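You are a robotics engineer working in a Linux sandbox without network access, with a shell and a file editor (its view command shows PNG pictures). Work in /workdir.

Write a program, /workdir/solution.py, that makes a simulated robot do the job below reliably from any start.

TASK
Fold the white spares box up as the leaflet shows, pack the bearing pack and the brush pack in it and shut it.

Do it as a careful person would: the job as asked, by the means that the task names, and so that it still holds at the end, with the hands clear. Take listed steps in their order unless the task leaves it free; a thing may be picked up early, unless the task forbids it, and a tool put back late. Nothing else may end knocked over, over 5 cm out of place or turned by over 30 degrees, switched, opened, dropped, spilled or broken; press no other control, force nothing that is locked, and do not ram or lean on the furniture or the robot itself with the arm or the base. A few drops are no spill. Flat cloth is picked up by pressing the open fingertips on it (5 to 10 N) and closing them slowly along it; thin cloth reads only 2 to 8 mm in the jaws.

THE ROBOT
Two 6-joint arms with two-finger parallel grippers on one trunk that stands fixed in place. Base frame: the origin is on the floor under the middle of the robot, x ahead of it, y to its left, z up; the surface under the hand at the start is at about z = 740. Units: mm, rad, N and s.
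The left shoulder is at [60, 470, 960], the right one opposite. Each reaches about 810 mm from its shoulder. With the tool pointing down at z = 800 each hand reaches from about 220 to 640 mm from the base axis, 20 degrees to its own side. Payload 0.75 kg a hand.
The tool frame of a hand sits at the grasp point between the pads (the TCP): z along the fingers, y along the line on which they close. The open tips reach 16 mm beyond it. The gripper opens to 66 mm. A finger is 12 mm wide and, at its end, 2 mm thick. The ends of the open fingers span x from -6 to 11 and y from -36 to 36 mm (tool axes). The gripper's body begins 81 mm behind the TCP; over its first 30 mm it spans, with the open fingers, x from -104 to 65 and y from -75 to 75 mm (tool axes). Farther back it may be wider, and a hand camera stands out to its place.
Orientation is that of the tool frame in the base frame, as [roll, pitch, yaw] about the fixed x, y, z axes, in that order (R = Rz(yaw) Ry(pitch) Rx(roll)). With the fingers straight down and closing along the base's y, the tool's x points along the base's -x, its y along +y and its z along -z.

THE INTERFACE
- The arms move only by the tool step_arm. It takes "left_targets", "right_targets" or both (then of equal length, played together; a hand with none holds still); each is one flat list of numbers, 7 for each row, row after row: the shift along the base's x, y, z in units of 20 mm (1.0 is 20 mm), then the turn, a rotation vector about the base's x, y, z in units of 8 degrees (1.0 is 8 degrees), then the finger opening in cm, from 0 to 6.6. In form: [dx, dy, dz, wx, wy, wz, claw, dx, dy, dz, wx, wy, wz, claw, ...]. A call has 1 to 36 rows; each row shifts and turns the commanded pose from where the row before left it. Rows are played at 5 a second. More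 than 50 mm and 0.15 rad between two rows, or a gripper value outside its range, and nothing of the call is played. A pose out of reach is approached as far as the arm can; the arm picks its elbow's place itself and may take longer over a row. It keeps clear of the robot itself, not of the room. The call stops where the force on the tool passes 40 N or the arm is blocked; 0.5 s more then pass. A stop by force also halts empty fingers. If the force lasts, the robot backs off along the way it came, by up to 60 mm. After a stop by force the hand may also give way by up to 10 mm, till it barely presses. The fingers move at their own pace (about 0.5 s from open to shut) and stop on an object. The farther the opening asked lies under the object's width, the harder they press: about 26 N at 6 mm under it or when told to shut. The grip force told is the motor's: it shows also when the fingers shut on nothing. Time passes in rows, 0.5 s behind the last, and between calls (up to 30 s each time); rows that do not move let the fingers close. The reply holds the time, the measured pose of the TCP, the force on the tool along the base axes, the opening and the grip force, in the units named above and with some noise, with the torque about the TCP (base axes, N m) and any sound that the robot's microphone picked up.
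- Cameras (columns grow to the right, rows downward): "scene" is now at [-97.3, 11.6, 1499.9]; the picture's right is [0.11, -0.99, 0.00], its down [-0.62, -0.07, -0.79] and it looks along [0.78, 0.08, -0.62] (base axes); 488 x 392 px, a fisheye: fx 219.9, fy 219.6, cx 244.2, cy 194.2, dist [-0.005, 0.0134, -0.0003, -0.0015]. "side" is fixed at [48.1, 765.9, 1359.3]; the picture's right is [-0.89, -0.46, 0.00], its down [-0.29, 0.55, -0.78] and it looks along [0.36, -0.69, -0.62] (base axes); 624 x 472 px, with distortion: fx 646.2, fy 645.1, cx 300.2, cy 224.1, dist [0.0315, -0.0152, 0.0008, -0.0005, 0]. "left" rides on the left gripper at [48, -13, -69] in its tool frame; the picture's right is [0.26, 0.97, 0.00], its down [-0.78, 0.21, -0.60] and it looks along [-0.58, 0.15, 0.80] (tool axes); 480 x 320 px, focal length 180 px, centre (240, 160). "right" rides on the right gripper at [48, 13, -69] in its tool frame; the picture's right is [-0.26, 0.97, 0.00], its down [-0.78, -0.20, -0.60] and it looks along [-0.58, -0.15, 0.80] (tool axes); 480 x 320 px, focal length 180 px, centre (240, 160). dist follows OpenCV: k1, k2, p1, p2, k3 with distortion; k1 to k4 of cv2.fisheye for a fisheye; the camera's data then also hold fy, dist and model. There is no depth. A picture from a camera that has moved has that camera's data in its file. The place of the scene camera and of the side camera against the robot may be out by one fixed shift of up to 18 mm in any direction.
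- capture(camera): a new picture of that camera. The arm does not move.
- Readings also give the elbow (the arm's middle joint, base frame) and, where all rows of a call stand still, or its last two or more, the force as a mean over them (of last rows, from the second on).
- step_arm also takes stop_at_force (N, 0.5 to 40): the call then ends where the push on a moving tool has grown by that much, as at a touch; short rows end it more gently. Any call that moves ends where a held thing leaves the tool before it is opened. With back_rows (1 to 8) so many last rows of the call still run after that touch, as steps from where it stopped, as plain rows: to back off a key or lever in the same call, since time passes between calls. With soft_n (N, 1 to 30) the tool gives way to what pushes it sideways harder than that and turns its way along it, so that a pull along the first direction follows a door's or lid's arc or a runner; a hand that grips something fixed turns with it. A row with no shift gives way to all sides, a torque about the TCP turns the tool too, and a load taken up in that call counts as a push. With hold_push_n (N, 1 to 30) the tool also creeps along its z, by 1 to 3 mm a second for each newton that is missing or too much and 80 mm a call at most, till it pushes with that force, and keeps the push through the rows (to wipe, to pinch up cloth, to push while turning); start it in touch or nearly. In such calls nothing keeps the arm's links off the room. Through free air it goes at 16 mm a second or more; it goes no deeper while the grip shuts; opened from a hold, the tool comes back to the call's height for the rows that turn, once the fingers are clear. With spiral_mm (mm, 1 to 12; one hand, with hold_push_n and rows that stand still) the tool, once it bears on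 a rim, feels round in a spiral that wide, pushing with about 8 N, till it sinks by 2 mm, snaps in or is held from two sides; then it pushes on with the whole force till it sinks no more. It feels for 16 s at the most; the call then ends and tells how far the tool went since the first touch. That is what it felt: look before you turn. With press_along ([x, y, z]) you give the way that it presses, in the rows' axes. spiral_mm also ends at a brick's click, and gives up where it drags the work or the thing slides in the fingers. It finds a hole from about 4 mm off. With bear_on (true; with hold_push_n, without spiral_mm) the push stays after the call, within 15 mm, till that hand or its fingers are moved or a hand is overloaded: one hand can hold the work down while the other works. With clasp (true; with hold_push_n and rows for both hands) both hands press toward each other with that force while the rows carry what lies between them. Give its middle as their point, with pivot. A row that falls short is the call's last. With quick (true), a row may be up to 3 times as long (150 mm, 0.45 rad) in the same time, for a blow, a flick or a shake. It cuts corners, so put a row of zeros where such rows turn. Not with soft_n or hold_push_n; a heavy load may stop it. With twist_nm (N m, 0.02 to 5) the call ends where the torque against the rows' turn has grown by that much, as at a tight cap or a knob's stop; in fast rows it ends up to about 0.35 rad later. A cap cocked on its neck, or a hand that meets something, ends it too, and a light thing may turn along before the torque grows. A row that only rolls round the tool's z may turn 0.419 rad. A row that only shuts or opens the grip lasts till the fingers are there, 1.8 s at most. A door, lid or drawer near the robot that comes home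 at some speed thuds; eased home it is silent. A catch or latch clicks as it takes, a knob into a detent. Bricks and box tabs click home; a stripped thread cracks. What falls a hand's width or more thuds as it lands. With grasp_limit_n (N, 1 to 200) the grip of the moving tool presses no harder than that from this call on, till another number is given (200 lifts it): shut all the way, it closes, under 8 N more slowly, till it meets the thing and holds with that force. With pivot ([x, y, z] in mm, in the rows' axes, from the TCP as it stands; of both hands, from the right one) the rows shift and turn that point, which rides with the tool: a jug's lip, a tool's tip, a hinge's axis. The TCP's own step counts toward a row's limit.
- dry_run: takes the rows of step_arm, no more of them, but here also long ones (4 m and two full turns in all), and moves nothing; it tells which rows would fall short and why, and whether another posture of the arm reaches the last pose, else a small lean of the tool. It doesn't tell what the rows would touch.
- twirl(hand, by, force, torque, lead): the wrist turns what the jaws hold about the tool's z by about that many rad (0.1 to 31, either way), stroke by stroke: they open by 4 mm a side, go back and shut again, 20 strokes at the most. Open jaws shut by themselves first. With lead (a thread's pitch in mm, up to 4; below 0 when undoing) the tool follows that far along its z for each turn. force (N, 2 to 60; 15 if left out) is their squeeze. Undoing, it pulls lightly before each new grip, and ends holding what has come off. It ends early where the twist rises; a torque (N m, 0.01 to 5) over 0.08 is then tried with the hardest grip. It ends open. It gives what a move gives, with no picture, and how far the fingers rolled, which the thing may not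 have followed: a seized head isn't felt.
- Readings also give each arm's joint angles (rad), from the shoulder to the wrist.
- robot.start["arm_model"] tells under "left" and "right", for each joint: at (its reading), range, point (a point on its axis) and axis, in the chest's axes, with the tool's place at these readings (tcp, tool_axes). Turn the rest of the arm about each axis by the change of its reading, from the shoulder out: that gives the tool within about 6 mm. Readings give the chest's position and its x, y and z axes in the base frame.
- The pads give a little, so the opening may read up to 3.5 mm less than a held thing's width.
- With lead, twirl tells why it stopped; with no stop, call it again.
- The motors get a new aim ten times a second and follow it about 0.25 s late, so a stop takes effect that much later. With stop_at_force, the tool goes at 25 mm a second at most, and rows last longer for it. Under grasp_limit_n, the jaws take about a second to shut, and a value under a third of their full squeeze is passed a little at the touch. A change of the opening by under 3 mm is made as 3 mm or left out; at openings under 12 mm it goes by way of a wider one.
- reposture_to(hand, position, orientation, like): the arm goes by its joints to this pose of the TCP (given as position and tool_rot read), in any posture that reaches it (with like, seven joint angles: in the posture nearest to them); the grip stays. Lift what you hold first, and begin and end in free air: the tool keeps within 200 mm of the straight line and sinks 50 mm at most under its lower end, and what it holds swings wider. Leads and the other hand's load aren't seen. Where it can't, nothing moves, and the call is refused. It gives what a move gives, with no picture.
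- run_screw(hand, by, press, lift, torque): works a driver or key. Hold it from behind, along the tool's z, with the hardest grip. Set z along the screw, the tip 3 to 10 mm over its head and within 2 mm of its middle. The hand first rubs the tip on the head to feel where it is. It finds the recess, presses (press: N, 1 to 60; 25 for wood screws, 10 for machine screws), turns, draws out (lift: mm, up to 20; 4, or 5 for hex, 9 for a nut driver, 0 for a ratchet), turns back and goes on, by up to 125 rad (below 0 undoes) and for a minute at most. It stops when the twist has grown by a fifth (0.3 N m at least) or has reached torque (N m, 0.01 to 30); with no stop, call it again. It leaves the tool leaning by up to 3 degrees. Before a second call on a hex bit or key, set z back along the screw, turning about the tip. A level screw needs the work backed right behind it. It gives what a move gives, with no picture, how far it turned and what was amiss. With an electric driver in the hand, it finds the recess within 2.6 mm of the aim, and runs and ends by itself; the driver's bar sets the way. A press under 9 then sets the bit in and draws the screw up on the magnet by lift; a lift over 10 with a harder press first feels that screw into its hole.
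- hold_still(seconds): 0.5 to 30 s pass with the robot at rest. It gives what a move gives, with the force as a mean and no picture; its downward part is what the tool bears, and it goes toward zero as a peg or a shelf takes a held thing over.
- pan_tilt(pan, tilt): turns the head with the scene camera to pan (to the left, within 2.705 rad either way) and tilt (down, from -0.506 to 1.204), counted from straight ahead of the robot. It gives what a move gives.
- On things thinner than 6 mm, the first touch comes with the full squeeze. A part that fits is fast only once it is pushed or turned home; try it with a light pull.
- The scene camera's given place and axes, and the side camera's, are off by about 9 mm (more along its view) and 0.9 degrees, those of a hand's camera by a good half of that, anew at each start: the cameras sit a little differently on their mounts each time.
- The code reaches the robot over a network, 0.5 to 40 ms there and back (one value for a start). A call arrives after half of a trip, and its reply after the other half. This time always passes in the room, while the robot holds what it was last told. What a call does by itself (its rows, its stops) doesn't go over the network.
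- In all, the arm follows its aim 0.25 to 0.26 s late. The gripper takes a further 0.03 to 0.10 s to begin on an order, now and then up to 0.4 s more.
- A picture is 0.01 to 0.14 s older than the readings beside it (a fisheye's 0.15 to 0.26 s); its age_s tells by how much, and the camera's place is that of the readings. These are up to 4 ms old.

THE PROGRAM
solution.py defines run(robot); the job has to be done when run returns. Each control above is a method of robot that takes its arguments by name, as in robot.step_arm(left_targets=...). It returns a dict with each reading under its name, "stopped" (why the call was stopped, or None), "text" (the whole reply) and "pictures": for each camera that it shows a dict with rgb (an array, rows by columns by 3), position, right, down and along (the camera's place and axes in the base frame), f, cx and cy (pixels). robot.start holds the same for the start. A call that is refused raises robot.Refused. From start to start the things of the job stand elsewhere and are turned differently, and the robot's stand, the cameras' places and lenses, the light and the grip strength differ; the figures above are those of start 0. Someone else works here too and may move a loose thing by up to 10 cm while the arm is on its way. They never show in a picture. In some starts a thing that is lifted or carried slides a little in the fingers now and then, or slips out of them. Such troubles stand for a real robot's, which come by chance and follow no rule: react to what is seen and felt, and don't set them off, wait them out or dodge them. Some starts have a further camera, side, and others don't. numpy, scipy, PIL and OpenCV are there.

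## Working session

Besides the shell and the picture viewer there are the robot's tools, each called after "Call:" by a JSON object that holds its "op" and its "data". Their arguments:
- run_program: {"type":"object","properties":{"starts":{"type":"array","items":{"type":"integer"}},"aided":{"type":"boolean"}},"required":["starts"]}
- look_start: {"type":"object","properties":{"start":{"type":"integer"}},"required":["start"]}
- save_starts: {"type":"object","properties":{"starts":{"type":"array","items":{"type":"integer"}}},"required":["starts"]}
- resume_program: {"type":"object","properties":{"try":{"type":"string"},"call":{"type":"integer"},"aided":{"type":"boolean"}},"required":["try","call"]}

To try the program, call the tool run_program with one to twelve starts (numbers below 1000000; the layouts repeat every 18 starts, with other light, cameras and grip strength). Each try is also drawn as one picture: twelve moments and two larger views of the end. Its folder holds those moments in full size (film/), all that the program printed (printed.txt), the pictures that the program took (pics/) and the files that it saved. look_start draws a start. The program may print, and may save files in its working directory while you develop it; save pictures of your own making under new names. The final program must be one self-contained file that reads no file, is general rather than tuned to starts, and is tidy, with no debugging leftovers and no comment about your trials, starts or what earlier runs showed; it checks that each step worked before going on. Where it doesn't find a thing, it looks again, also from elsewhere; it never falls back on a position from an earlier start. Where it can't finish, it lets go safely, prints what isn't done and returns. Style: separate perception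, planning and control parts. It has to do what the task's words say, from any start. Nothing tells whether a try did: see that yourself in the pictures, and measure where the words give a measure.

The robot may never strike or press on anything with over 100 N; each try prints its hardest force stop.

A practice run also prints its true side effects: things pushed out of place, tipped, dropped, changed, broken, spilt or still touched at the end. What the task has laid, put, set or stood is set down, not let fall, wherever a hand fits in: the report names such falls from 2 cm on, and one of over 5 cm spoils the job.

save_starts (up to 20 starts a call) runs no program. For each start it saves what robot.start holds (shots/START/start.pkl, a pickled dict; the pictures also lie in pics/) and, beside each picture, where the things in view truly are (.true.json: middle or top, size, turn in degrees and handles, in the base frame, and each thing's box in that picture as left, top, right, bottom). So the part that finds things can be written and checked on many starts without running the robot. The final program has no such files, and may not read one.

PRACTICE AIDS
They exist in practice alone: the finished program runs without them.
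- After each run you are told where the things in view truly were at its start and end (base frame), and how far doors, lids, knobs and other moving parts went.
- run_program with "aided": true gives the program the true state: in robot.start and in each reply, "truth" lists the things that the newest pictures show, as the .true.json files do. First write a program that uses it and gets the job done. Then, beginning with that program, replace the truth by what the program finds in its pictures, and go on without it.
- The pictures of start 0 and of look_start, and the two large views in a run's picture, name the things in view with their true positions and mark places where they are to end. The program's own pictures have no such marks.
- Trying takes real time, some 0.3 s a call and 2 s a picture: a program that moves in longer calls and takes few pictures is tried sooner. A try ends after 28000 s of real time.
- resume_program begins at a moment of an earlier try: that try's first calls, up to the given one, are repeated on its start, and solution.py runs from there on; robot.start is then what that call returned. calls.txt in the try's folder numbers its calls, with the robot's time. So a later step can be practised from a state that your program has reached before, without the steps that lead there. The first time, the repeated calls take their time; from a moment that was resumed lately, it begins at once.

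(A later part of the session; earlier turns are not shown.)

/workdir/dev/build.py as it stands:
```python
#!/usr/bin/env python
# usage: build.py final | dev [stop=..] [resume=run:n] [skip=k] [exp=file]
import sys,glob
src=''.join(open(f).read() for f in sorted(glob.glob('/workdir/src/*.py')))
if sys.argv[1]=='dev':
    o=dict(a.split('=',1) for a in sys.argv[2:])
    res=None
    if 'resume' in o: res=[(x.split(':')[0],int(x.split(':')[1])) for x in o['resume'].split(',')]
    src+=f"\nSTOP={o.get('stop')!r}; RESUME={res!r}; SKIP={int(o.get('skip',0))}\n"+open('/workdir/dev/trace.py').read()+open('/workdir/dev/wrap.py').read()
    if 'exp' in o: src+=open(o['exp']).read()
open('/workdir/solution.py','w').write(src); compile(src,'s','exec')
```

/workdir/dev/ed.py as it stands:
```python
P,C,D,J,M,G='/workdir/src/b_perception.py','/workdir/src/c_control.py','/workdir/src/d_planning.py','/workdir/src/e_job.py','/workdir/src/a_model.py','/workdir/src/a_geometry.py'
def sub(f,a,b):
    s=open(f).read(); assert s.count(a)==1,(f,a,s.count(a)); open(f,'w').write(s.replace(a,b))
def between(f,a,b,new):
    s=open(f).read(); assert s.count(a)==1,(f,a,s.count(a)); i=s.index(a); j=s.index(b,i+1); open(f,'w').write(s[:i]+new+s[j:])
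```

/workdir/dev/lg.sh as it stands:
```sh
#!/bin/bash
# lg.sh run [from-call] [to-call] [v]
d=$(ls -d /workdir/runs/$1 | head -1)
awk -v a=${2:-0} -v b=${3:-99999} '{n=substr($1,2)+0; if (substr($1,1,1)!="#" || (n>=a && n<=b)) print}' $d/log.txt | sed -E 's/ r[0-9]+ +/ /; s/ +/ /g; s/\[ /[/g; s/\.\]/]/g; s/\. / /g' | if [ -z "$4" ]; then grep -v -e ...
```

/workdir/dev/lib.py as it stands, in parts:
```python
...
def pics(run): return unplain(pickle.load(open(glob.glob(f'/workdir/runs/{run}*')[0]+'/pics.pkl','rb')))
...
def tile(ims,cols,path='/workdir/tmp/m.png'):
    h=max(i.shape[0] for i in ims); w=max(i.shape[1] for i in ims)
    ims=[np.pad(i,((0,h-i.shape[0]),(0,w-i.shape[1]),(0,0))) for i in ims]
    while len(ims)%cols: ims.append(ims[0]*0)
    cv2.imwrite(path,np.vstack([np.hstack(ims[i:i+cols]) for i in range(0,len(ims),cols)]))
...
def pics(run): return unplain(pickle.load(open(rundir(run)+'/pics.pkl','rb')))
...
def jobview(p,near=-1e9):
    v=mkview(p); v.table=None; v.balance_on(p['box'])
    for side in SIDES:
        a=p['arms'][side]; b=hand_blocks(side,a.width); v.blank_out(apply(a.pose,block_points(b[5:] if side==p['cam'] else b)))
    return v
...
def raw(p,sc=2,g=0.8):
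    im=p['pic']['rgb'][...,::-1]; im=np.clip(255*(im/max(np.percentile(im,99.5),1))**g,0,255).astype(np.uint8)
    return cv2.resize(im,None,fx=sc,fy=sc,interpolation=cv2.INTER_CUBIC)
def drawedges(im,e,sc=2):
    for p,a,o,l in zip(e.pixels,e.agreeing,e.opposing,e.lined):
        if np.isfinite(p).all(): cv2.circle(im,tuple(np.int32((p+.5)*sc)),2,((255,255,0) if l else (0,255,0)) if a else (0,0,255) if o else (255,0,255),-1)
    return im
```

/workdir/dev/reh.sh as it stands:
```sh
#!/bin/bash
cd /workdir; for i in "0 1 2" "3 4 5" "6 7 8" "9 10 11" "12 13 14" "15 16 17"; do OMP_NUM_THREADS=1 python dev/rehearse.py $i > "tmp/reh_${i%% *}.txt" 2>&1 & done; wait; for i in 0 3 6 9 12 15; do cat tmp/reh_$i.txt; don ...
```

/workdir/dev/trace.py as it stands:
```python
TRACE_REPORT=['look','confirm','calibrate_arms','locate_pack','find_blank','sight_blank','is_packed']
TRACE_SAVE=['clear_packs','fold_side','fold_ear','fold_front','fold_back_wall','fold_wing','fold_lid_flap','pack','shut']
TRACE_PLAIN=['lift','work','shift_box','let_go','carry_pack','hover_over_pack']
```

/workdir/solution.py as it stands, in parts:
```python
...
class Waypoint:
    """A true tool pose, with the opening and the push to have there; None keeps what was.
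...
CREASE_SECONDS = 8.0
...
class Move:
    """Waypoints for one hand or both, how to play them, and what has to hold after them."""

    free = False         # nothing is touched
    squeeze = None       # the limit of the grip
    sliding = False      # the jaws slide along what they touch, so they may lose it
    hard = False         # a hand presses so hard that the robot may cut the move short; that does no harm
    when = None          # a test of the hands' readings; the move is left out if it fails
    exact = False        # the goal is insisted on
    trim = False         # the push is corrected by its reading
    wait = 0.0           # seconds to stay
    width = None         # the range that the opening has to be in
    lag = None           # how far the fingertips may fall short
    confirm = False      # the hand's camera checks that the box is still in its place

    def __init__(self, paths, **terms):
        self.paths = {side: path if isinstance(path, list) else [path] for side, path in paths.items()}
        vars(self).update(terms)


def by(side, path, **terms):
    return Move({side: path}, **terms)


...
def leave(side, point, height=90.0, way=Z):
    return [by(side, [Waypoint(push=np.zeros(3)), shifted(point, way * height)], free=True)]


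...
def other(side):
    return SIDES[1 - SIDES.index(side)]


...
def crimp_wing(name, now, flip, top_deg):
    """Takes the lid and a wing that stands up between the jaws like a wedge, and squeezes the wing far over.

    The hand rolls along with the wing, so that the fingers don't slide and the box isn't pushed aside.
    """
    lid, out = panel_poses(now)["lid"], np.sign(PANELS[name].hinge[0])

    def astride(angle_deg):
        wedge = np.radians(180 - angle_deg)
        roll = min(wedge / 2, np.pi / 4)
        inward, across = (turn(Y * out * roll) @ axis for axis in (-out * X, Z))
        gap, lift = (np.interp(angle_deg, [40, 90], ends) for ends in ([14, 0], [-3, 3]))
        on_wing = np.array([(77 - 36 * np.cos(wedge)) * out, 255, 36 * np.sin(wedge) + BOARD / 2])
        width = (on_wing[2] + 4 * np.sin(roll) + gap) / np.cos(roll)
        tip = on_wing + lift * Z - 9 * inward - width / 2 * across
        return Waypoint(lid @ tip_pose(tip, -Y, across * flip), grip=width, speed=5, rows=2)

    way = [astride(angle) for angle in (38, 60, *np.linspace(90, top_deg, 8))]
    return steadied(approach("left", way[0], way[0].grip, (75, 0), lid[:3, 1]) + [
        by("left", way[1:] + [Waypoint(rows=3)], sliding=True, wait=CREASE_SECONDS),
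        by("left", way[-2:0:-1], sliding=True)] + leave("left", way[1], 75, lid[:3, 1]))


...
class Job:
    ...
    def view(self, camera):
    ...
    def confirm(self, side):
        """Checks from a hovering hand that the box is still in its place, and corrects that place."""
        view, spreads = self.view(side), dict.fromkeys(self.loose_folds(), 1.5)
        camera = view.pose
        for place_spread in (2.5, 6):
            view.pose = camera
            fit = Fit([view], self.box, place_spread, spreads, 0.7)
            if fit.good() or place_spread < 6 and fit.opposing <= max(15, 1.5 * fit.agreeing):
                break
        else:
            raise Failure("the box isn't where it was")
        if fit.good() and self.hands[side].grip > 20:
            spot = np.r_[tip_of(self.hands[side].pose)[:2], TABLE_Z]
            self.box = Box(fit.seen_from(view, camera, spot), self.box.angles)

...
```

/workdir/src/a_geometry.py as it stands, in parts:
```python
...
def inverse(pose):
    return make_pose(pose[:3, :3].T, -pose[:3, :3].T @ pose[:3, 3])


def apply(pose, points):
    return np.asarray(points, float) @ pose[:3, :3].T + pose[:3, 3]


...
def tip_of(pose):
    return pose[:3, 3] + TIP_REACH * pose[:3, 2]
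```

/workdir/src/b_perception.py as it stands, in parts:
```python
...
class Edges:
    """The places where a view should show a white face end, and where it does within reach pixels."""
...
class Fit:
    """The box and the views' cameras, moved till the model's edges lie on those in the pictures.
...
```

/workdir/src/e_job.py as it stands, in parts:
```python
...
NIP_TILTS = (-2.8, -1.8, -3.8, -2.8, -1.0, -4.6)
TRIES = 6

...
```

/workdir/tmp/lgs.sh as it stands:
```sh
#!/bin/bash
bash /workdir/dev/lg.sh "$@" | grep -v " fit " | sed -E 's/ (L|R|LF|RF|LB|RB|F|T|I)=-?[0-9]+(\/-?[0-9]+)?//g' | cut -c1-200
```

```bash
cd /workdir && tmp/lgs.sh 066_start148 443 700 v | grep -E "TOUCH l|>> look|CHECK|FAIL|stop|--" | sed -E 's/cpu[0-9.]+//' | cut -c1-170
```

```text
#444 t840 CHECKPOINT fold_side left side call 444
#444 t840 -- lift left side
#445 t841 CHECKPOINT fold_side right side call 445
#445 t841 -- lift right side
#445 t841 -- lift inner wall 52 20
#446 t842 CHECKPOINT fold_ear left front ear 89 call 446
#447 t843 CHECKPOINT fold_ear right front ear 89 call 447
#448 t844 CHECKPOINT fold_ear left back ear 92 call 448
#449 t846 CHECKPOINT fold_ear right back ear 92 call 449
#450 t846 CHECKPOINT fold_front call 450
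#451 t848 CHECKPOINT fold_back_wall call 451
#451 t848 -- lift lid flap 52 18
#452 t849 CHECKPOINT fold_wing left lid wing call 452
#452 t849 -- work 
#462 t864 TOUCH l tip[-114.8 212.1 109.8] lag[0 0.3 -0.9] F[-5 6 5] w2.0 | B=40 K=29 
#463 t868 TOUCH l tip[-65.9 188.5 139.2] lag[0.7 -0.1 0.5] F[-7 6 4] w2.0 | B=40 D=-2 LW=104 K=29 
#465 t878 TOUCH l tip[-91.4 188.4 139 ] lag[1 -1.4 1.7] F[8 -6 -7] w2.0 | B=43 D=-2 LW=64 K=29 
#466 t881 TOUCH l tip[-91.1 187.9 139.6] lag[1.3 -1.9 2.2] F[-1 0 1] w23.5 | B=41 D=-2 LW=61 K=29 
#472 t894 >> look  (388.9,1.0,739.3,-2.2) err [-1.4 -3.4 -0.7 -1.1] B=41/40 D=-2/-2 K=30/29 LW=61/61
#472 t894 -- work 
#483 t918 !! stopped in row 23 (left hand): the held thing left the tool; the commanded pose is now the measured one
#483 t918 TOUCH l tip[-51.7 210.8 115.1] lag[0 0 0] F[1 1 2] w15.1 | B=40 D=-3 LW=154 K=22 STOPPED
#484 t924 !! stopped in row 26 (left hand): the held thing left the tool; the commanded pose is now the measured one
#484 t924 TOUCH l tip[-52.6 212.5 113.3] lag[0 0 0] F[0 2 2] w13.6 | B=40 D=-1 LW=156 K=21 STOPPED
#484 t924 FAIL in work : a move was stopped
#484 t924 -- let_go 
#485 t924 TOUCH l tip[-52.6 212.5 113.2] lag[-0 0 -0.1] F[0 1 2] w13.6 r tip[0.6 -1 2.7] lag[0.6 -1 -2.3] F[1 1 3] w66.1 | B=40 D=-1 LW=156 K=21 
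#486 t926 TOUCH l tip[-53 212.7 112.8] lag[-0.4 0.2 -0.4] F[-1 -0 1] w66.1 | B=40 D=-1 LW=87 K=22 
#493 t940 >> look  (389.8,1.0,739.3,-3.9) err [-1.8 -3.4 -0.7 -0.8] B=40/39 D=-1/-0 K=24/22 LW=86/86
#498 t952 >> look  (391.1,1.0,739.3,-3.7) err [-0.5 -3.4 -0.7 -0.5] B=39/39 D=-1/-0 K=23/22 LW=86/86
#498 t952 -- work 
#508 t976 !! stopped in row 23 (left hand): the held thing left the tool; the commanded pose is now the measured one
#508 t976 TOUCH l tip[-52.4 213.2 114.5] lag[0 0 0] F[-0 2 1] w9.0 | B=39 D=-3 LW=166 K=15 STOPPED
#509 t982 !! stopped in row 25 (left hand): the held thing left the tool; the commanded pose is now the measured one
#509 t982 TOUCH l tip[-53 213.7 110.2] lag[0 0 0] F[1 1 2] w11.6 | B=39 D=-2 LW=160 K=21 STOPPED
#509 t982 FAIL in work : a move was stopped
#509 t982 -- let_go 
#510 t983 !! stopped in row 2 (left hand): the held thing left the tool; the commanded pose is now the measured one
#510 t983 TOUCH l tip[-52.9 213.8 109.9] lag[0 0 0] F[1 3 0] w10.4 r tip[0.6 -1.2 2.7] lag[0 0 0] F[-1 -2 2] w66.1 | B=39 D=-2 LW=163 K=20 STOPPED
#511 t989 TOUCH l tip[-53 213.7 110 ] lag[-0 -0.1 0.1] F[0 0 0] w65.8 | B=39 D=-2 LW=94 K=22 
#518 t1002 >> look  (392.4,-5.0,739.3,-9.7) err [-1.3 -5.6 -0.7 -0.9] B=36/38 D=1/-1 K=23/22 LW=93/94
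#519 t1007 CHECKPOINT fold_wing right lid wing call 519
#519 t1007 -- work 
#520 t1008 CHECKPOINT clear_packs call 520
#520 t1008 -- shift_box 
#524 t1013 TOUCH l tip[-82.2 0.1 29.4] lag[-0.7 0.1 -0.6] F[-2 4 2] w2.0 | B=38 D=-1 LW=93 K=22 
#525 t1014 TOUCH l tip[-93 20 29.8] lag[0.4 0.4 -1.2] F[4 -6 -3] w2.0 | B=38 D=-1 LW=93 K=22 
#526 t1015 TOUCH l tip[-93.8 21 29.1] lag[-0.3 1.4 -0.9] F[-1 2 -1] w33.9 | B=38 D=-1 LW=93 K=22 
#529 t1020 >> look  (386.4,32.5,739.3,-0.6) err [2.2 -3.5 -0.7 -0.6] B=37/38 D=1/-1 K=22/22 LW=94/93
#538 t1036 FAIL in confirm left : the box isn't where it was
#538 t1036 FAIL in work : the box isn't where it was
#538 t1036 -- let_go 
#539 t1038 TOUCH l tip[143 277 148.4] lag[0.1 -0.4 0.2] F[-7 -0 1] w39.7 r tip[-1.2 -0.1 2.3] lag[-1.2 -0.1 -2.7] F[0 -4 12] w66.1 | B=38 D=-1 LW=93 K=22 
#540 t1040 TOUCH l tip[143 277 148.4] lag[0.1 -0.4 0.2] F[3 -0 1] w65.8 | B=38 D=-1 LW=93 K=22 
#547 t1054 >> look  (383.3,32.9,739.3,-0.9) err [-0 -2.5 -0.7 -0.5] B=37/37 D=-1/-1 K=22/22 LW=93/93
#553 t1072 >> look  (385.3,32.1,739.3,-0.4) err [2 -3.3 -0.7 -0.1] B=37/37 D=-1/-1 K=22/22 LW=94/93
#553 t1072 -- work 
#564 t1094 TOUCH l tip[111.9 217 101.9] lag[-1.1 -1.7 -1.1] F[4 -0 0] w2.0 | B=39 D=-3 RW=1 LW=93 K=22 
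#565 t1097 TOUCH l tip[66.3 197.9 128.7] lag[-0.7 -0.5 -2 ] F[6 -3 -4] w2.0 | B=39 D=-3 RW=105 LW=93 K=22 
#567 t1108 TOUCH l tip[89.3 198.9 128.8] lag[-2.3 -0.5 -0.6] F[-8 1 1] w2.0 | B=39 D=-3 RW=66 LW=93 K=22 
#568 t1110 TOUCH l tip[89.4 198.7 129 ] lag[-2.3 -0.7 -0.4] F[-0 0 1] w23.8 | B=39 D=-3 RW=62 LW=93 K=22 
#578 t1140 >> look  (383.4,31.9,739.3,-0.8) err [0.1 -4.4 -0.7 -0.5] B=40/39 D=-3/-3 K=22/22 LW=93/93 RW=62/62
#578 t1140 -- work 
#589 t1165 !! stopped in row 23 (left hand): the held thing left the tool; the commanded pose is now the measured one
#589 t1165 TOUCH l tip[54.3 216.5 114.4] lag[0 0 0] F[-0 1 -1] w14.2 | B=39 D=-3 RW=159 LW=93 K=18 STOPPED
#590 t1171 !! stopped in row 25 (left hand): the held thing left the tool; the commanded pose is now the measured one
#590 t1171 TOUCH l tip[52.6 215 112.1] lag[0 0 0] F[-0 -0 0] w14.5 | B=39 D=-2 RW=158 LW=93 K=19 STOPPED
#590 t1171 FAIL in work : a move was stopped
#590 t1171 -- let_go 
#591 t1172 TOUCH l tip[52.6 215 112.1] lag[-0 -0 0] F[-0 -0 0] w14.5 r tip[0.1 0.2 2.7] lag[0.1 0.2 -2.3] F[2 2 2] w65.8 | B=39 D=-2 RW=158 LW=93 K=19 
#592 t1174 TOUCH l tip[52.9 215.2 112.3] lag[0.3 0.2 0.2] F[-0 -0 0] w65.8 | B=39 D=-2 RW=89 LW=93 K=22 
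#603 t1203 >> look  (382.2,33.7,739.3,1.5) err [0.7 -4.4 -0.7 -0.5] B=39/39 D=-1/-1 K=23/22 LW=94/93 RW=88/89
#611 t1240 >> look  (382.1,33.4,739.3,1.5) err [0.5 -4.7 -0.7 -0.5] B=39/39 D=-1/-1 K=23/22 LW=94/93 RW=88/89
#611 t1240 -- work 
#622 t1266 !! stopped in row 23 (left hand): the held thing left the tool; the commanded pose is now the measured one
#622 t1266 TOUCH l tip[52.5 212.6 117 ] lag[0 0 0] F[-0 -1 0] w12.8 | B=39 D=-3 RW=164 LW=93 K=17 STOPPED
#623 t1272 !! stopped in row 25 (left hand): the held thing left the tool; the commanded pose is now the measured one
#623 t1272 TOUCH l tip[50.7 214.5 113 ] lag[0 0 0] F[0 1 0] w10.4 | B=39 D=-3 RW=167 LW=93 K=16 STOPPED
#623 t1272 FAIL in work : a move was stopped
#623 t1272 -- let_go 
#624 t1274 TOUCH l tip[50.7 214.4 113 ] lag[-0 -0.1 0 ] F[-0 1 -0] w11.3 r tip[-0.2 -0.1 3.2] lag[-0.2 -0.1 -1.8] F[0 0 -0] w66.1 | B=39 D=-3 RW=166 LW=93 K=17 
#625 t1275 TOUCH l tip[50.8 214.4 113 ] lag[0.1 -0.1 0 ] F[0 -1 -0] w66.1 | B=39 D=-2 RW=97 LW=93 K=22 
#632 t1288 >> look  (378.9,33.7,739.3,6.0) err [0.1 -2.3 -0.7 -0.5] B=41/39 D=-2/-1 K=23/22 LW=93/93 RW=100/96
#633 t1294 CHECKPOINT fold_lid_flap call 633
```

```bash
cd /workdir && grep -n "!!" runs/066_start148/log.txt | grep -v "left the tool" | cut -c1-220; bash dev/lg.sh 066_start148 529 545 v | sed -E 's/ (L|R|LF|RF|LB|RB|F|T|I)=-?[0-9]+(\/-?[0-9]+)?//g' | cut -c1-170; grep -c "FAIL in confirm" runs/064_*/log.txt; grep "!!" runs/064_*/log.txt | grep -v "left the tool" | grep -iv click | cut -c1-230
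```

```text
#529 t1020 fit 88 10
#529 t1020 fit 90 10
#529 t1020 >> look cpu0.2 (386.4,32.5,739.3,-0.6) err [2.2 -3.5 -0.7 -0.6] B=37/38 D=1/-1 K=22/22 LW=94/93
#530 t1026 free l tip[-90.1 366.3 247.6] lag[0.1 -0.3 3 ] F[4 -1 2] w65.8 | 
#531 t1030 free r tip[2.2 1.9 99.9] lag[2.2 1.9 -0.1] F[-4 -6 -0] w66.1 | 
#532 t1030 fit 63 9
#532 t1030 >> confirm right cpu0.1 (385.3,33.4,739.3,-0.5) err [1.1 -2.6 -0.7 -0.5] B=37/38 D=1/-1 K=22/22 LW=94/93
#533 t1031 free r tip[-1.8 -1.1 23.7] lag[-1.8 -1.1 1.7] F[1 1 1] w66.1 | 
#534 t1032 free r tip[-0.8 -0.7 9.6] lag[-0.8 -0.7 -0.4] F[-1 -2 2] w66.1 | 
#535 t1033 TOUCH r tip[-1.4 -0.5 2.4] lag[-1.4 -0.5 -2.6] F[-3 -5 14] w66.1 | B=38 D=-1 LW=93 K=22 
#536 t1034 TOUCH r tip[-1.3 -0.2 2.2] lag[-1.3 -0.2 -2.8] F[-4 -5 22] w66.1 | B=38 D=-1 LW=93 K=22 
#537 t1036 free l tip[141.4 276.7 149.1] lag[-1.5 -0.7 0.9] F[-8 -0 -0] w39.7 | 
#538 t1036 fit 1 17
#538 t1036 fit 17 14
#538 t1036 FAIL in confirm left : the box isn't where it was
#538 t1036 FAIL in work : the box isn't where it was
#538 t1036 -- let_go 
#539 t1038 TOUCH l tip[143 277 148.4] lag[0.1 -0.4 0.2] F[-7 -0 1] w39.7 r tip[-1.2 -0.1 2.3] lag[-1.2 -0.1 -2.7] F[0 -4 12] w66.1 | B=38 D=-1 LW=93 K=22 
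#540 t1040 TOUCH l tip[143 277 148.4] lag[0.1 -0.4 0.2] F[3 -0 1] w65.8 | B=38 D=-1 LW=93 K=22 
#541 t1041 free l tip[163.9 320.7 229.7] lag[-0.6 1.7 -6.9] F[-10 -0 -1] w65.8 | 
#542 t1044 free l tip[-86.2 366.8 240.8] lag[2.2 0.9 -3.8] F[4 -1 2] w65.8 | 
#543 t1045 TOUCH r tip[-0.9 0.5 2.7] lag[-0.9 0.5 -2.3] F[1 1 7] w66.1 | B=38 D=-1 LW=93 K=22 
#544 t1046 free r tip[-5.8 -26.9 83.5] lag[-4.8 -6.3 -17 ] F[3 5 -3] w66.1 | 
#545 t1050 free r tip[-83.4 -436 239.4] lag[-1.8 -1.9 -5.2] F[4 2 1] w66.1 | 
runs/064_start144/log.txt:1
runs/064_start145/log.txt:0
runs/064_start146/log.txt:0
runs/064_start147/log.txt:0
runs/064_start148/log.txt:1
runs/064_start149/log.txt:0
runs/064_start150/log.txt:0
runs/064_start151/log.txt:0
runs/064_start152/log.txt:0
runs/064_start153/log.txt:1
runs/064_start154/log.txt:0
runs/064_start155/log.txt:0
runs/064_start149/log.txt:#397 t708 r713    !! stopped in row 2 (right hand): the force on the tool passed its limit at 40 N (the readings are from after the stop); the commanded pose is now the measured one
```

```bash
cd /workdir && ls dev; ls runs/066_start148/pics | tail -30; cat dev/lib.py | head -60; sed -n '/^class Fit/,/^def /p' src/b_perception.py
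```

```text
__pycache__
build.py
camlib.py
clear.py
clr.py
dry.py
ed.py
explib.py
grip.py
harness.py
kin.py
lg.sh
lib.py
mont.py
plot.py
reh.sh
rehearse.py
t_track.py
trace.py
unused.py
wrap.py
608_left.json
608_left.png
612_right.json
612_right.png
615_right.json
615_right.png
621_left.json
621_left.png
634_left.json
634_left.png
638_right.json
638_right.png
641_right.json
641_right.png
647_left.json
647_left.png
660_left.json
660_left.png
664_right.json
664_right.png
668_left.json
668_left.png
673_right.json
673_right.png
676_right.json
676_right.png
682_left.json
682_left.png
694_left.json
694_left.png
import glob,pickle,time,sys
for _f in sorted(glob.glob('/workdir/src/*.py')):
    exec(compile(open(_f).read(),_f,'exec'))
np.set_printoptions(suppress=True,precision=1,linewidth=200)
SHORT={'left side':'L','right side':'R','left front ear':'LF','right front ear':'RF','left back ear':'LB','right back ear':'RB','front wall':'F','wall top':'T','inner wall':'I','back wall':'B','lid':'D','left lid wing':'LW','right lid wing':'RW','lid flap':'K'}
LONG={v:k for k,v in SHORT.items()}
def unplain(o):
    if isinstance(o,dict):
        d={k:unplain(v) for k,v in o.items()}
        if '__c' in d:
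            c=globals()[d.pop('__c')]; x=c.__new__(c); vars(x).update(d); return x
        return d
    if isinstance(o,list): return [unplain(v) for v in o]
    return o
def pics(run): return unplain(pickle.load(open(glob.glob(f'/workdir/runs/{run}*')[0]+'/pics.pkl','rb')))
def ck(run,n=None):
    fs=sorted(glob.glob(glob.glob(f'/workdir/runs/{run}*')[0]+f'/ck_{n or "*"}.pkl')); return unplain(pickle.load(open(fs[0],'rb')))
def pstr(P): return '-' if P is None else f"({P[0,3]:.1f},{P[1,3]:.1f},{P[2,3]:.1f},{np.degrees(yaw_of(P)):.1f})"
def mkview(p,scene_pose=None):
    c=p['cam']
    if c=='scene': return View(p['pic'],p['scene_pose'] if scene_pose is None else scene_pose)
    a=p['arms'][c]; return View(p['pic'],true_camera_pose(c,a.q,a.calibration))
def tile(ims,cols,path='/workdir/tmp/m.png'):
    h=max(i.shape[0] for i in ims); w=max(i.shape[1] for i in ims)
    ims=[np.pad(i,((0,h-i.shape[0]),(0,w-i.shape[1]),(0,0))) for i in ims]
    while len(ims)%cols: ims.append(ims[0]*0)
    cv2.imwrite(path,np.vstack([np.hstack(ims[i:i+cols]) for i in range(0,len(ims),cols)]))
def rundir(run): return glob.glob(f'/workdir/runs/{run}')[0]
def pics(run): return unplain(pickle.load(open(rundir(run)+'/pics.pkl','rb')))
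def pic(run,n): return next(p for p in pics(run) if p['n']==n)
def jobview(p,near=-1e9):
    v=mkview(p); v.table=None; v.balance_on(p['box'])
    for side in SIDES:
        a=p['arms'][side]; b=hand_blocks(side,a.width); v.blank_out(apply(a.pose,block_points(b[5:] if side==p['cam'] else b)))
    return v
def trueangles(p): return {n:t['now'] for n,t in p['truth'].items() if 'now' in t}
def raw(p,sc=2,g=0.8):
    im=p['pic']['rgb'][...,::-1]; im=np.clip(255*(im/max(np.percentile(im,99.5),1))**g,0,255).astype(np.uint8)
    return cv2.resize(im,None,fx=sc,fy=sc,interpolation=cv2.INTER_CUBIC)
def drawedges(im,e,sc=2):
    for p,a,o,l in zip(e.pixels,e.agreeing,e.opposing,e.lined):
        if np.isfinite(p).all(): cv2.circle(im,tuple(np.int32((p+.5)*sc)),2,((255,255,0) if l else (0,255,0)) if a else (0,0,255) if o else (255,0,255),-1)
    return im
class Fit:
    """The box and the views' cameras, moved till the model's edges lie on those in the pictures.

    The spreads tell how far the box's place, each named fold and the cameras may be off.
    The views' poses are changed in place.
    """

    def __init__(self, views, box, place_spread, fold_spreads, camera_spread):
        self.box, self.names = box, list(fold_spreads)
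        self.shared = 3 + len(self.names)
        self.spreads = np.r_[place_spread, place_spread, place_spread / 200, list(fold_spreads.values()),
                             np.tile(camera_spread * np.array([1, 1, 1, 0.004, 0.004, 0.004]), len(views))]
        self.change = np.zeros(len(self.spreads))
        widest = max(place_spread, camera_spread, *fold_spreads.values())
        for reach in (36, 26, 18, 12, 8, 5, 3, 3):
            if reach <= max(2.5 * widest, 5):
                self.improve(views, reach)
        self.edges = [Edges(view, self.box, 3) for view in views]
        self.agreeing = sum(len(set(edges.cells(edges.agreeing))) for edges in self.edges)
        self.opposing = sum(len(set(edges.cells(edges.opposing))) for edges in self.edges)

    def good(self, doubt=0.4):
        """Whether enough edges agree, and at most this share of that number is missing."""
        return self.agreeing >= 30 and self.opposing < doubt * self.agreeing

    def improve(self, views, reach):
        slopes, shifts = [], []
        for index, view in enumerate(views):
            edges = Edges(view, self.box, reach)
            own = edges.slopes(self.names)[edges.found]
            rows = np.zeros((len(own), len(self.spreads)))
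            rows[:, :self.shared] = own[:, :-6]
            rows[:, self.shared + 6 * index:][:, :6] = own[:, -6:]
            slopes.append(rows * self.spreads)
            shifts.append(edges.shift[edges.found])
        slopes, shifts = np.vstack(slopes), np.concatenate(shifts)
        step = np.zeros(len(self.spreads))
        for scale in np.geomspace(reach / 2, max(0.6, reach / 6), 5):
            weighted = slopes.T / (1 + ((shifts - slopes @ step) / scale) ** 2) / max(1, scale) ** 2
            self.information = weighted @ slopes + np.eye(len(step))
            step = np.linalg.solve(self.information, weighted @ shifts - self.change)
        self.change += step
        step = step * self.spreads
        for view, nudge in zip(views, step[self.shared:].reshape(-1, 6)):
            view.pose = self.box.pose @ nudged(inverse(self.box.pose) @ view.pose, nudge)
        self.box = Box(self.box.pose @ flat_pose(*step[:3], 0), self.box.angles)
        for name, more in zip(self.names, step[3:]):
            self.box.angles[name] += more

    def seen_from(self, view, camera, spot):
        """The box's level pose if the view was taken from this camera pose, true near a spot on the table."""
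        tilted = camera @ inverse(view.pose) @ self.box.pose
        local = apply(inverse(self.box.pose), spot)
        pose = flat_pose(0, 0, yaw_of(tilted), self.box.pose[2, 3])
        pose[:2, 3] = (apply(tilted, local) - apply(pose, local))[:2]
        return pose

    def camera_information(self):
        """What the last view alone tells about its camera's pose."""
        return (self.information[-6:, -6:] - 0.99 * np.eye(6)) / np.outer(self.spreads[-6:], self.spreads[-6:])


def best_folds(views, box, ranges):
```

```bash
cd /workdir && cat > tmp/t32.py <<'E'
import sys; sys.path.insert(0,'/workdir/dev')
from lib import *
import re
ims=[]
for run in ('066_start148','064_start153','064_start144','065_start150'):
    P=pics(run)
    L=[p for p in P if p['cam']=='left' and p['tag'].startswith('confirm') and apply(inverse(p['box'].pose),tip_of(p['arms']['left'].pose))[0]>130 and apply(inverse(p['box'].pose),tip_of(p['arms']['left'].pose))[2]>120]
    p=L[0]; v=jobview(p); e=Edges(v,p['box'],3)
    f=Fit([jobview(p)],p['box'],2.5,{n:1.5 for n in ('back wall','lid','lid flap','left lid wing')},0.7)
    print(run,p['n'],f.agreeing,f.opposing)
    ims.append(drawedges(raw(p),e))
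tile(ims,2)
E
python tmp/t32.py
```

```text
066_start148 538 1 17
064_start153 560 11 17
064_start144 525 8 25
065_start150 513 19 22
```

View /workdir/tmp/m.png

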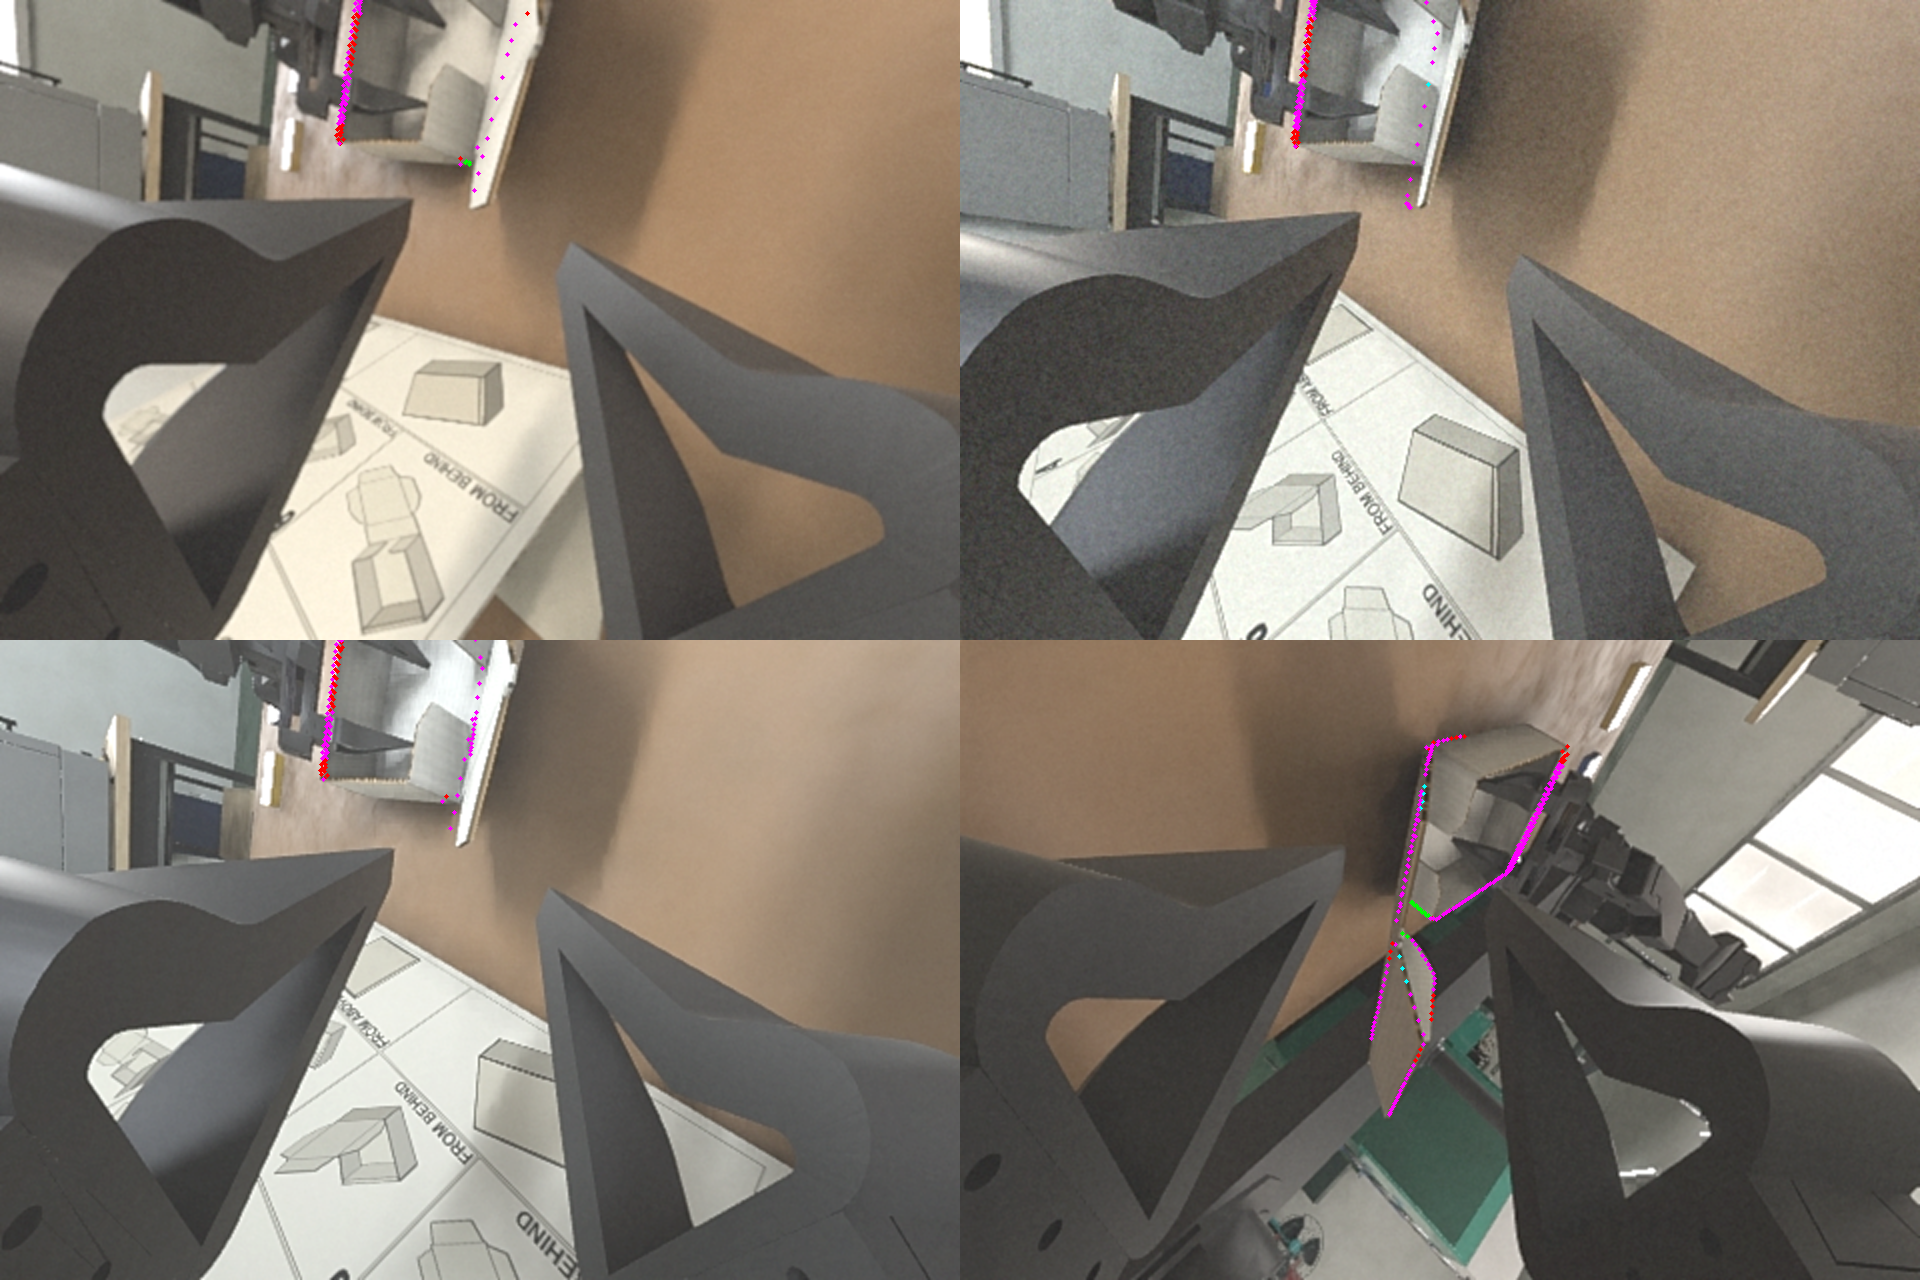

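```bash
cd /workdir && python - <<'E'
import sys; sys.path.insert(0,'/workdir/dev')
from ed import *
sub(D,'''        by("left", way[1:] + [Waypoint(rows=3)], sliding=True, wait=CREASE_SECONDS),
        by("left", way[-2:0:-1], sliding=True)] + leave("left", way[1], 75, lid[:3, 1]))''','''        by("left", way[1:], hard=True), by("left", way[-1], sliding=True, wait=CREASE_SECONDS),
        by("left", way[-2:0:-1], sliding=True)] + leave("left", way[1], 75, lid[:3, 1]))''')
sub(D,'''    hard = False         # a hand presses so hard that the robot may cut the move short; that does no harm''','''    hard = False         # the robot may cut the move short, as at a hard push; that does no harm''')
sub(J,'''        camera = view.pose
''','''        camera, allowed = view.pose, 30 if self.hands[other(side)].push.any() else 15
''')
sub(J,'''max(15, 1.5 * fit.agreeing)''','''max(allowed, 1.5 * fit.agreeing)''')
E
python dev/build.py dev resume=064_start150:451,064_start148:443,064_start152:500,064_start153:473,064_start154:432 skip=2 stop=pack && sed -i 's/^TRIES = 6/TRIES = 3/' solution.py
```

```text
(no output)
```

Call:
{"op": "resume_program", "data": {"try": "runs/064_start148", "call": 443, "aided": true}}

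```text
start 148: the program ran to its end; ended at 1137 s after 124 calls; force stops 0; side effects: none; picture: runs/067_start148/film.png
truly, at the start (base frame, mm): white spares box middle [362.0, 61.0, 741.0], turned 32.0 degrees; bearing pack middle [280.0, -173.0, 748.0], turned 13.0 degrees; white spares box inside top [361.0, 62.0, 743.0], turned 32.0 degrees; brush pack middle [492.0, -196.0, 748.0], turned 31.0 degrees; white spares box back wall middle [304.0, 153.0, 741.0], turned to -0.0 degrees (shut 90.0, open 0.0); white spares box right back ear middle [397.0, 210.0, 741.0], turned to 0.0 degrees (shut 90.0, open 0.0); white spares box left back ear middle [213.0, 94.0, 741.0], turned to 0.0 degrees (shut 90.0, open 0.0); white spares box lid middle [248.0, 241.0, 741.0], turned to -0.0 degrees (shut 90.0, open 0.0); white spares box right side middle [455.0, 119.0, 741.0], turned to -0.0 degrees (shut 90.0, open 0.0); white spares box left front ear middle [327.0, -88.0, 741.0], turned to -0.0 degrees (shut 90.0, open 0.0); white spares box left side middle [270.0, 3.0, 741.0], turned to -0.0 degrees (shut 90.0, open 0.0); white spares box right lid wing middle [330.0, 297.0, 741.0], turned to 0.0 degrees (shut 90.0, open 0.0); white spares box left lid wing middle [164.0, 192.0, 741.0], turned to 0.0 degrees (shut 90.0, open 0.0); white spares box front wall middle [421.0, -32.0, 741.0], turned to -0.0 degrees (shut 90.0, open 0.0); white spares box right front ear middle [512.0, 28.0, 741.0], turned to -0.0 degrees (shut 90.0, open 0.0); white spares box wall top middle [437.0, -58.0, 741.0], turned to -0.0 degrees (shut 90.0, open 0.0)
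truly, at the end (base frame, mm): white spares box middle [391.0, 4.0, 741.0], turned -3.0 degrees; bearing pack middle [324.0, -370.0, 748.0], turned 0.0 degrees; white spares box inside top [391.0, 6.0, 743.0], turned -3.0 degrees; brush pack middle [459.0, -369.0, 748.0], turned 0.0 degrees; white spares box lid flap middle [402.0, 240.0, 895.0], turned to 68.0 degrees (shut 90.0, open 0.0); white spares box left lid wing middle [323.0, 180.0, 843.0], turned to 93.5 degrees (shut 90.0, open 0.0); white spares box lid middle [399.0, 188.0, 825.0], turned to -0.2 degrees (shut 90.0, open 0.0); white spares box right lid wing middle [474.0, 174.0, 843.0], turned to 94.1 degrees (shut 90.0, open 0.0); white spares box left back ear middle [342.0, 85.0, 769.0], turned to 89.1 degrees (shut 90.0, open 0.0); white spares box back wall middle [396.0, 107.0, 759.0], turned to 39.2 degrees (shut 90.0, open 0.0); white spares box right back ear middle [447.0, 79.0, 769.0], turned to 91.0 degrees (shut 90.0, open 0.0); white spares box left side middle [309.0, 8.0, 769.0], turned to 89.4 degrees (shut 90.0, open 0.0); white spares box right side middle [473.0, 1.0, 769.0], turned to 89.1 degrees (shut 90.0, open 0.0); white spares box wall top middle [388.0, -74.0, 797.0], turned to 87.7 degrees (shut 90.0, open 0.0); white spares box inner wall middle [388.0, -70.0, 770.0], turned to 91.6 degrees (shut 90.0, open 0.0); white spares box front wall middle [387.0, -78.0, 769.0], turned to 89.5 degrees (shut 90.0, open 0.0)
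truly, parts that move: white spares box back wall turns from 90 (shut) to 0 (open) degrees: -0 at the start, -0 to 43.5 on the way, 39.2 at the end; white spares box right back ear turns from 90 (shut) to 0 (open) degrees: 0 at the start, 0 to 91.1 on the way, 91 at the end; white spares box left back ear turns from 90 (shut) to 0 (open) degrees: 0 at the start, 0 to 89.2 on the way, 89.1 at the end; white spares box lid turns from 90 (shut) to 0 (open) degrees: -0 at the start, -2.7 to 1.6 on the way, -0.2 at the end; white spares box right side turns from 90 (shut) to 0 (open) degrees: -0 at the start, -0 to 89.1 on the way, 89.1 at the end; white spares box left front ear turns from 90 (shut) to 0 (open) degrees: -0 at the start, -0 to 89.6 on the way, 89.6 at the end; white spares box left side turns from 90 (shut) to 0 (open) degrees: -0 at the start, -0 to 89.6 on the way, 89.4 at the end; white spares box right lid wing turns from 90 (shut) to 0 (open) degrees: 0 at the start, 0 to 158.6 on the way, 94.1 at the end
```

```bash
cd /workdir && tmp/lgs.sh 067_start148 443 700 v | grep -E "TOUCH l|>> look|CHECKPOINT fold_[wl]|FAIL|stop" | sed -E 's/cpu[0-9.]+//; s/; the commanded.*//' | cut -c1-150
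```

```text
#452 t849 CHECKPOINT fold_wing left lid wing call 452
#462 t864 TOUCH l tip[-114.5 211.4 110.2] lag[0.3 -0.4 -0.4] F[-6 9 7] w2.0 | B=40 K=29 
#463 t868 TOUCH l tip[-66.2 188.5 138.7] lag[0.3 -0.1 -0.1] F[-6 6 3] w2.0 | B=42 D=-2 LW=105 K=29 
#465 t878 TOUCH l tip[-91.5 188.5 138.6] lag[0.8 -1.3 1.3] F[8 -8 -7] w2.0 | B=43 D=-2 LW=65 K=29 
#466 t881 TOUCH l tip[-91.6 188.6 138.6] lag[0.8 -1.2 1.3] F[1 -0 0] w24.1 | B=41 D=-2 LW=61 K=29 
#475 t903 >> look  (389.9,0.5,739.3,-2.1) err [-0.3 -3.9 -0.7 -0.5] B=41/40 D=-2/-2 K=30/29 LW=61/61
#485 t926 !! stopped in row 22 (left hand): the held thing left the tool
#485 t926 TOUCH l tip[-52.9 211 116.9] lag[0 0 0] F[-0 3 2] w13.3 | B=42 D=-1 LW=157 K=18 STOPPED
#486 t927 TOUCH l tip[-52.5 211 116.8] lag[-1.7 -0.3 0.1] F[-7 2 2] w13.3 | B=42 D=-1 LW=157 K=18 
#488 t940 TOUCH l tip[-80.8 214.6 113.4] lag[-1.3 0.6 -0 ] F[4 -0 -3] w62.6 | B=41 D=-1 LW=94 K=22 
#494 t954 >> look  (389.4,1.2,739.3,-3.0) err [-2 -3.4 -0.7 -0.6] B=41/40 D=-1/-1 K=24/22 LW=93/94
#495 t956 CHECKPOINT fold_wing right lid wing call 495
#506 t973 TOUCH l tip[115.8 213.8 109.7] lag[0.9 1.9 -0.8] F[3 3 4] w2.0 | B=41 D=-2 LW=94 K=22 
#507 t976 TOUCH l tip[67 188.5 139.8] lag[0.4 -0.3 1.2] F[5 -0 -0] w2.0 | B=41 D=-1 RW=104 LW=94 K=22 
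#509 t987 TOUCH l tip[93.3 190.4 137.7] lag[0.9 0.5 0.5] F[-8 3 1] w2.0 | B=40 RW=66 LW=94 K=22 
#510 t989 TOUCH l tip[93.4 190.1 137.9] lag[1 0.2 0.7] F[1 -0 1] w23.8 | B=40 RW=62 LW=94 K=22 
#520 t1018 >> look  (392.2,1.3,739.3,-2.9) err [0.4 -4.1 -0.7 -0.2] B=41/40 D=-1/-0 K=23/22 LW=94/94 RW=62/62
#531 t1043 !! stopped in row 22 (left hand): the held thing left the tool
#531 t1043 TOUCH l tip[53.1 212.3 120.2] lag[0 0 0] F[-1 1 0] w14.5 | B=44 D=-3 RW=159 LW=94 K=20 STOPPED
#532 t1044 TOUCH l tip[53.1 212.9 117.7] lag[2.3 2.8 -0.5] F[-5 4 5] w14.8 | B=43 D=-3 RW=158 LW=94 K=22 
#534 t1057 TOUCH l tip[78.8 212.4 111.7] lag[-0.6 -0.5 -3.1] F[-5 1 2] w62.9 | B=41 D=-1 RW=94 LW=94 K=22 
#544 t1085 >> look  (391.4,1.6,739.3,-2.8) err [0.8 -2.8 -0.7 -0.4] B=43/41 D=-3/-1 K=24/22 LW=93/94 RW=93/94
#545 t1089 CHECKPOINT fold_lid_flap call 545
#556 t1106 TOUCH l tip[1 250.5 158.4] lag[1 -0.5 1.7] F[-5 5 4] w2.0 | B=42 RW=94 LW=94 K=23 
#557 t1110 TOUCH l tip[0.8 223 145.5] lag[0.8 -1.8 4.3] F[-4 6 3] w2.0 | B=39 D=2 RW=94 LW=94 K=115 
#559 t1120 TOUCH l tip[1.6 234.9 157.2] lag[1.6 0.1 2.2] F[6 -5 -1] w2.0 | B=40 D=2 RW=94 LW=94 K=72 
#560 t1122 TOUCH l tip[1 235.4 157.5] lag[1 0.6 2.5] F[0 1 1] w23.8 | B=39 RW=94 LW=94 K=68 
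#566 t1134 >> look  (390.1,1.1,739.3,-3.2) err [-0.9 -3.3 -0.7 -0.5] B=40/39 D=-2/-0 K=68/68 LW=93/94 RW=94/94
```

```bash
cd /workdir && bash dev/reh.sh 2>&1 | tail -20; python dev/build.py dev
```

```text
8 (402,132,-1.3) near 240 right -544 far 604 The box is folded, packed and shut.
sim 994s cpu 4s be(0, 1)(320,-370,0) br(0, 1)(460,-370,0) [I^>385,-45,0] [RB>400,30,0] [F>385,10,0] [bearing >385,-30,0] be(0, 1)(385,-46,742.9,-0) br(8, 1)(385,9,742.9,-0)
9 (375,45,-5.5) near 228 right -548 far 620 The box is folded, packed and shut.
sim 1005s cpu 5s be(0, 1)(320,-370,0) br(0, 1)(460,-370,0) [L^>400,85,-6] [I^>385,-45,0] [RB>400,30,0] [F>385,10,0] [bearing >385,-30,0] be(0, 1)(385,-46,742.9,0) br(8, 1)(385,9,742.9,0)
10 (417,134,-23) near 240 right -552 far 656 The box is folded, packed and shut.
sim 1023s cpu 5s be(0, 1)(320,-370,0) br(0, 1)(460,-370,0) [L>445,175,-23] [R^>400,85,0] [I^>385,-45,0] [RB>400,30,0] [F>385,10,0] [bearing >385,-30,0] be(0, 1)(385,-46,742.9,-0) br(8, 1)(385,9,742.9,-0)
11 (442,63,-8.4) near 228 right -552 far 616 The box is folded, packed and shut.
sim 1006s cpu 4s be(0, -1)(320,-370,0) br(0, 1)(460,-370,0) [R^>400,85,0] [I^>385,-45,0] [RB>400,30,0] [F>385,10,0] [bearing >385,-30,0] be(0, 1)(385,-46,742.9,0) br(8, 1)(385,9,742.9,0)
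12 (424,135,26.6) near 236 right -556 far 624 The box is folded, packed and shut.
sim 1009s cpu 5s br(0, 1)(320,-370,0) be(0, 1)(460,-370,0) [L>430,40,27] [I^>385,-45,0] [RB>400,30,0] [F>385,10,0] [bearing >385,-30,0] be(0, 1)(385,-46,742.9,-0) br(0, 1)(385,9,742.9,-0)
13 (391,78,-28.3) near 244 right -544 far 608 The box is folded, packed and shut.
sim 1025s cpu 5s be(0, 1)(320,-370,0) br(8, 1)(460,-370,0) [L>445,175,-28] [R^>400,85,0] [I^>385,-45,0] [RB>400,30,0] [F>385,10,0] [bearing >385,-30,0] be(0, 1)(385,-46,742.9,-0) br(8, 1)(385,9,742.9,-0)
14 (452,123,-3.7) near 240 right -552 far 668 The box is folded, packed and shut.
sim 1000s cpu 4s be(0, 1)(320,-370,0) br(0, 1)(460,-370,0) [R^>400,85,0] [I^>385,-45,0] [RB>400,30,0] [F>385,10,0] [bearing >385,-30,0] be(0, 1)(385,-46,742.9,-0) br(8, 1)(385,9,742.9,-0)
15 (443,40,-16.2) near 244 right -548 far 632 The box is folded, packed and shut.
sim 1034s cpu 5s be(0, 1)(320,-370,0) br(0, 1)(460,-370,0) [L^>400,85,-16] [L>445,160,-16] [R^>400,85,0] [I^>385,-45,0] [RB>400,30,0] [F>385,10,0] [bearing >385,-30,0] be(0, 1)(385,-46,742.9,-0) br(8, 1)(385,9,742.9,-0)
16 (426,77,8.4) near 240 right -560 far 576 The box is folded, packed and shut.
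sim 988s cpu 4s be(0, 1)(320,-370,0) br(0, 1)(460,-370,0) [I^>385,-45,0] [RB>400,30,0] [F>385,10,0] [bearing >385,-30,0] be(0, 1)(385,-46,742.9,-0) br(8, 1)(385,9,742.9,-0)
17 (420,94,-3.5) near 292 right -552 far 652 The box is folded, packed and shut.
sim 993s cpu 4s be(0, 1)(362,-370,0) br(8, 1)(502,-370,0) [I^>385,-45,0] [RB>400,30,0] [F>400,-5,0] [bearing >385,-30,0] be(0, 1)(385,-46,742.9,0) br(8, 1)(385,9,742.9,0)
```

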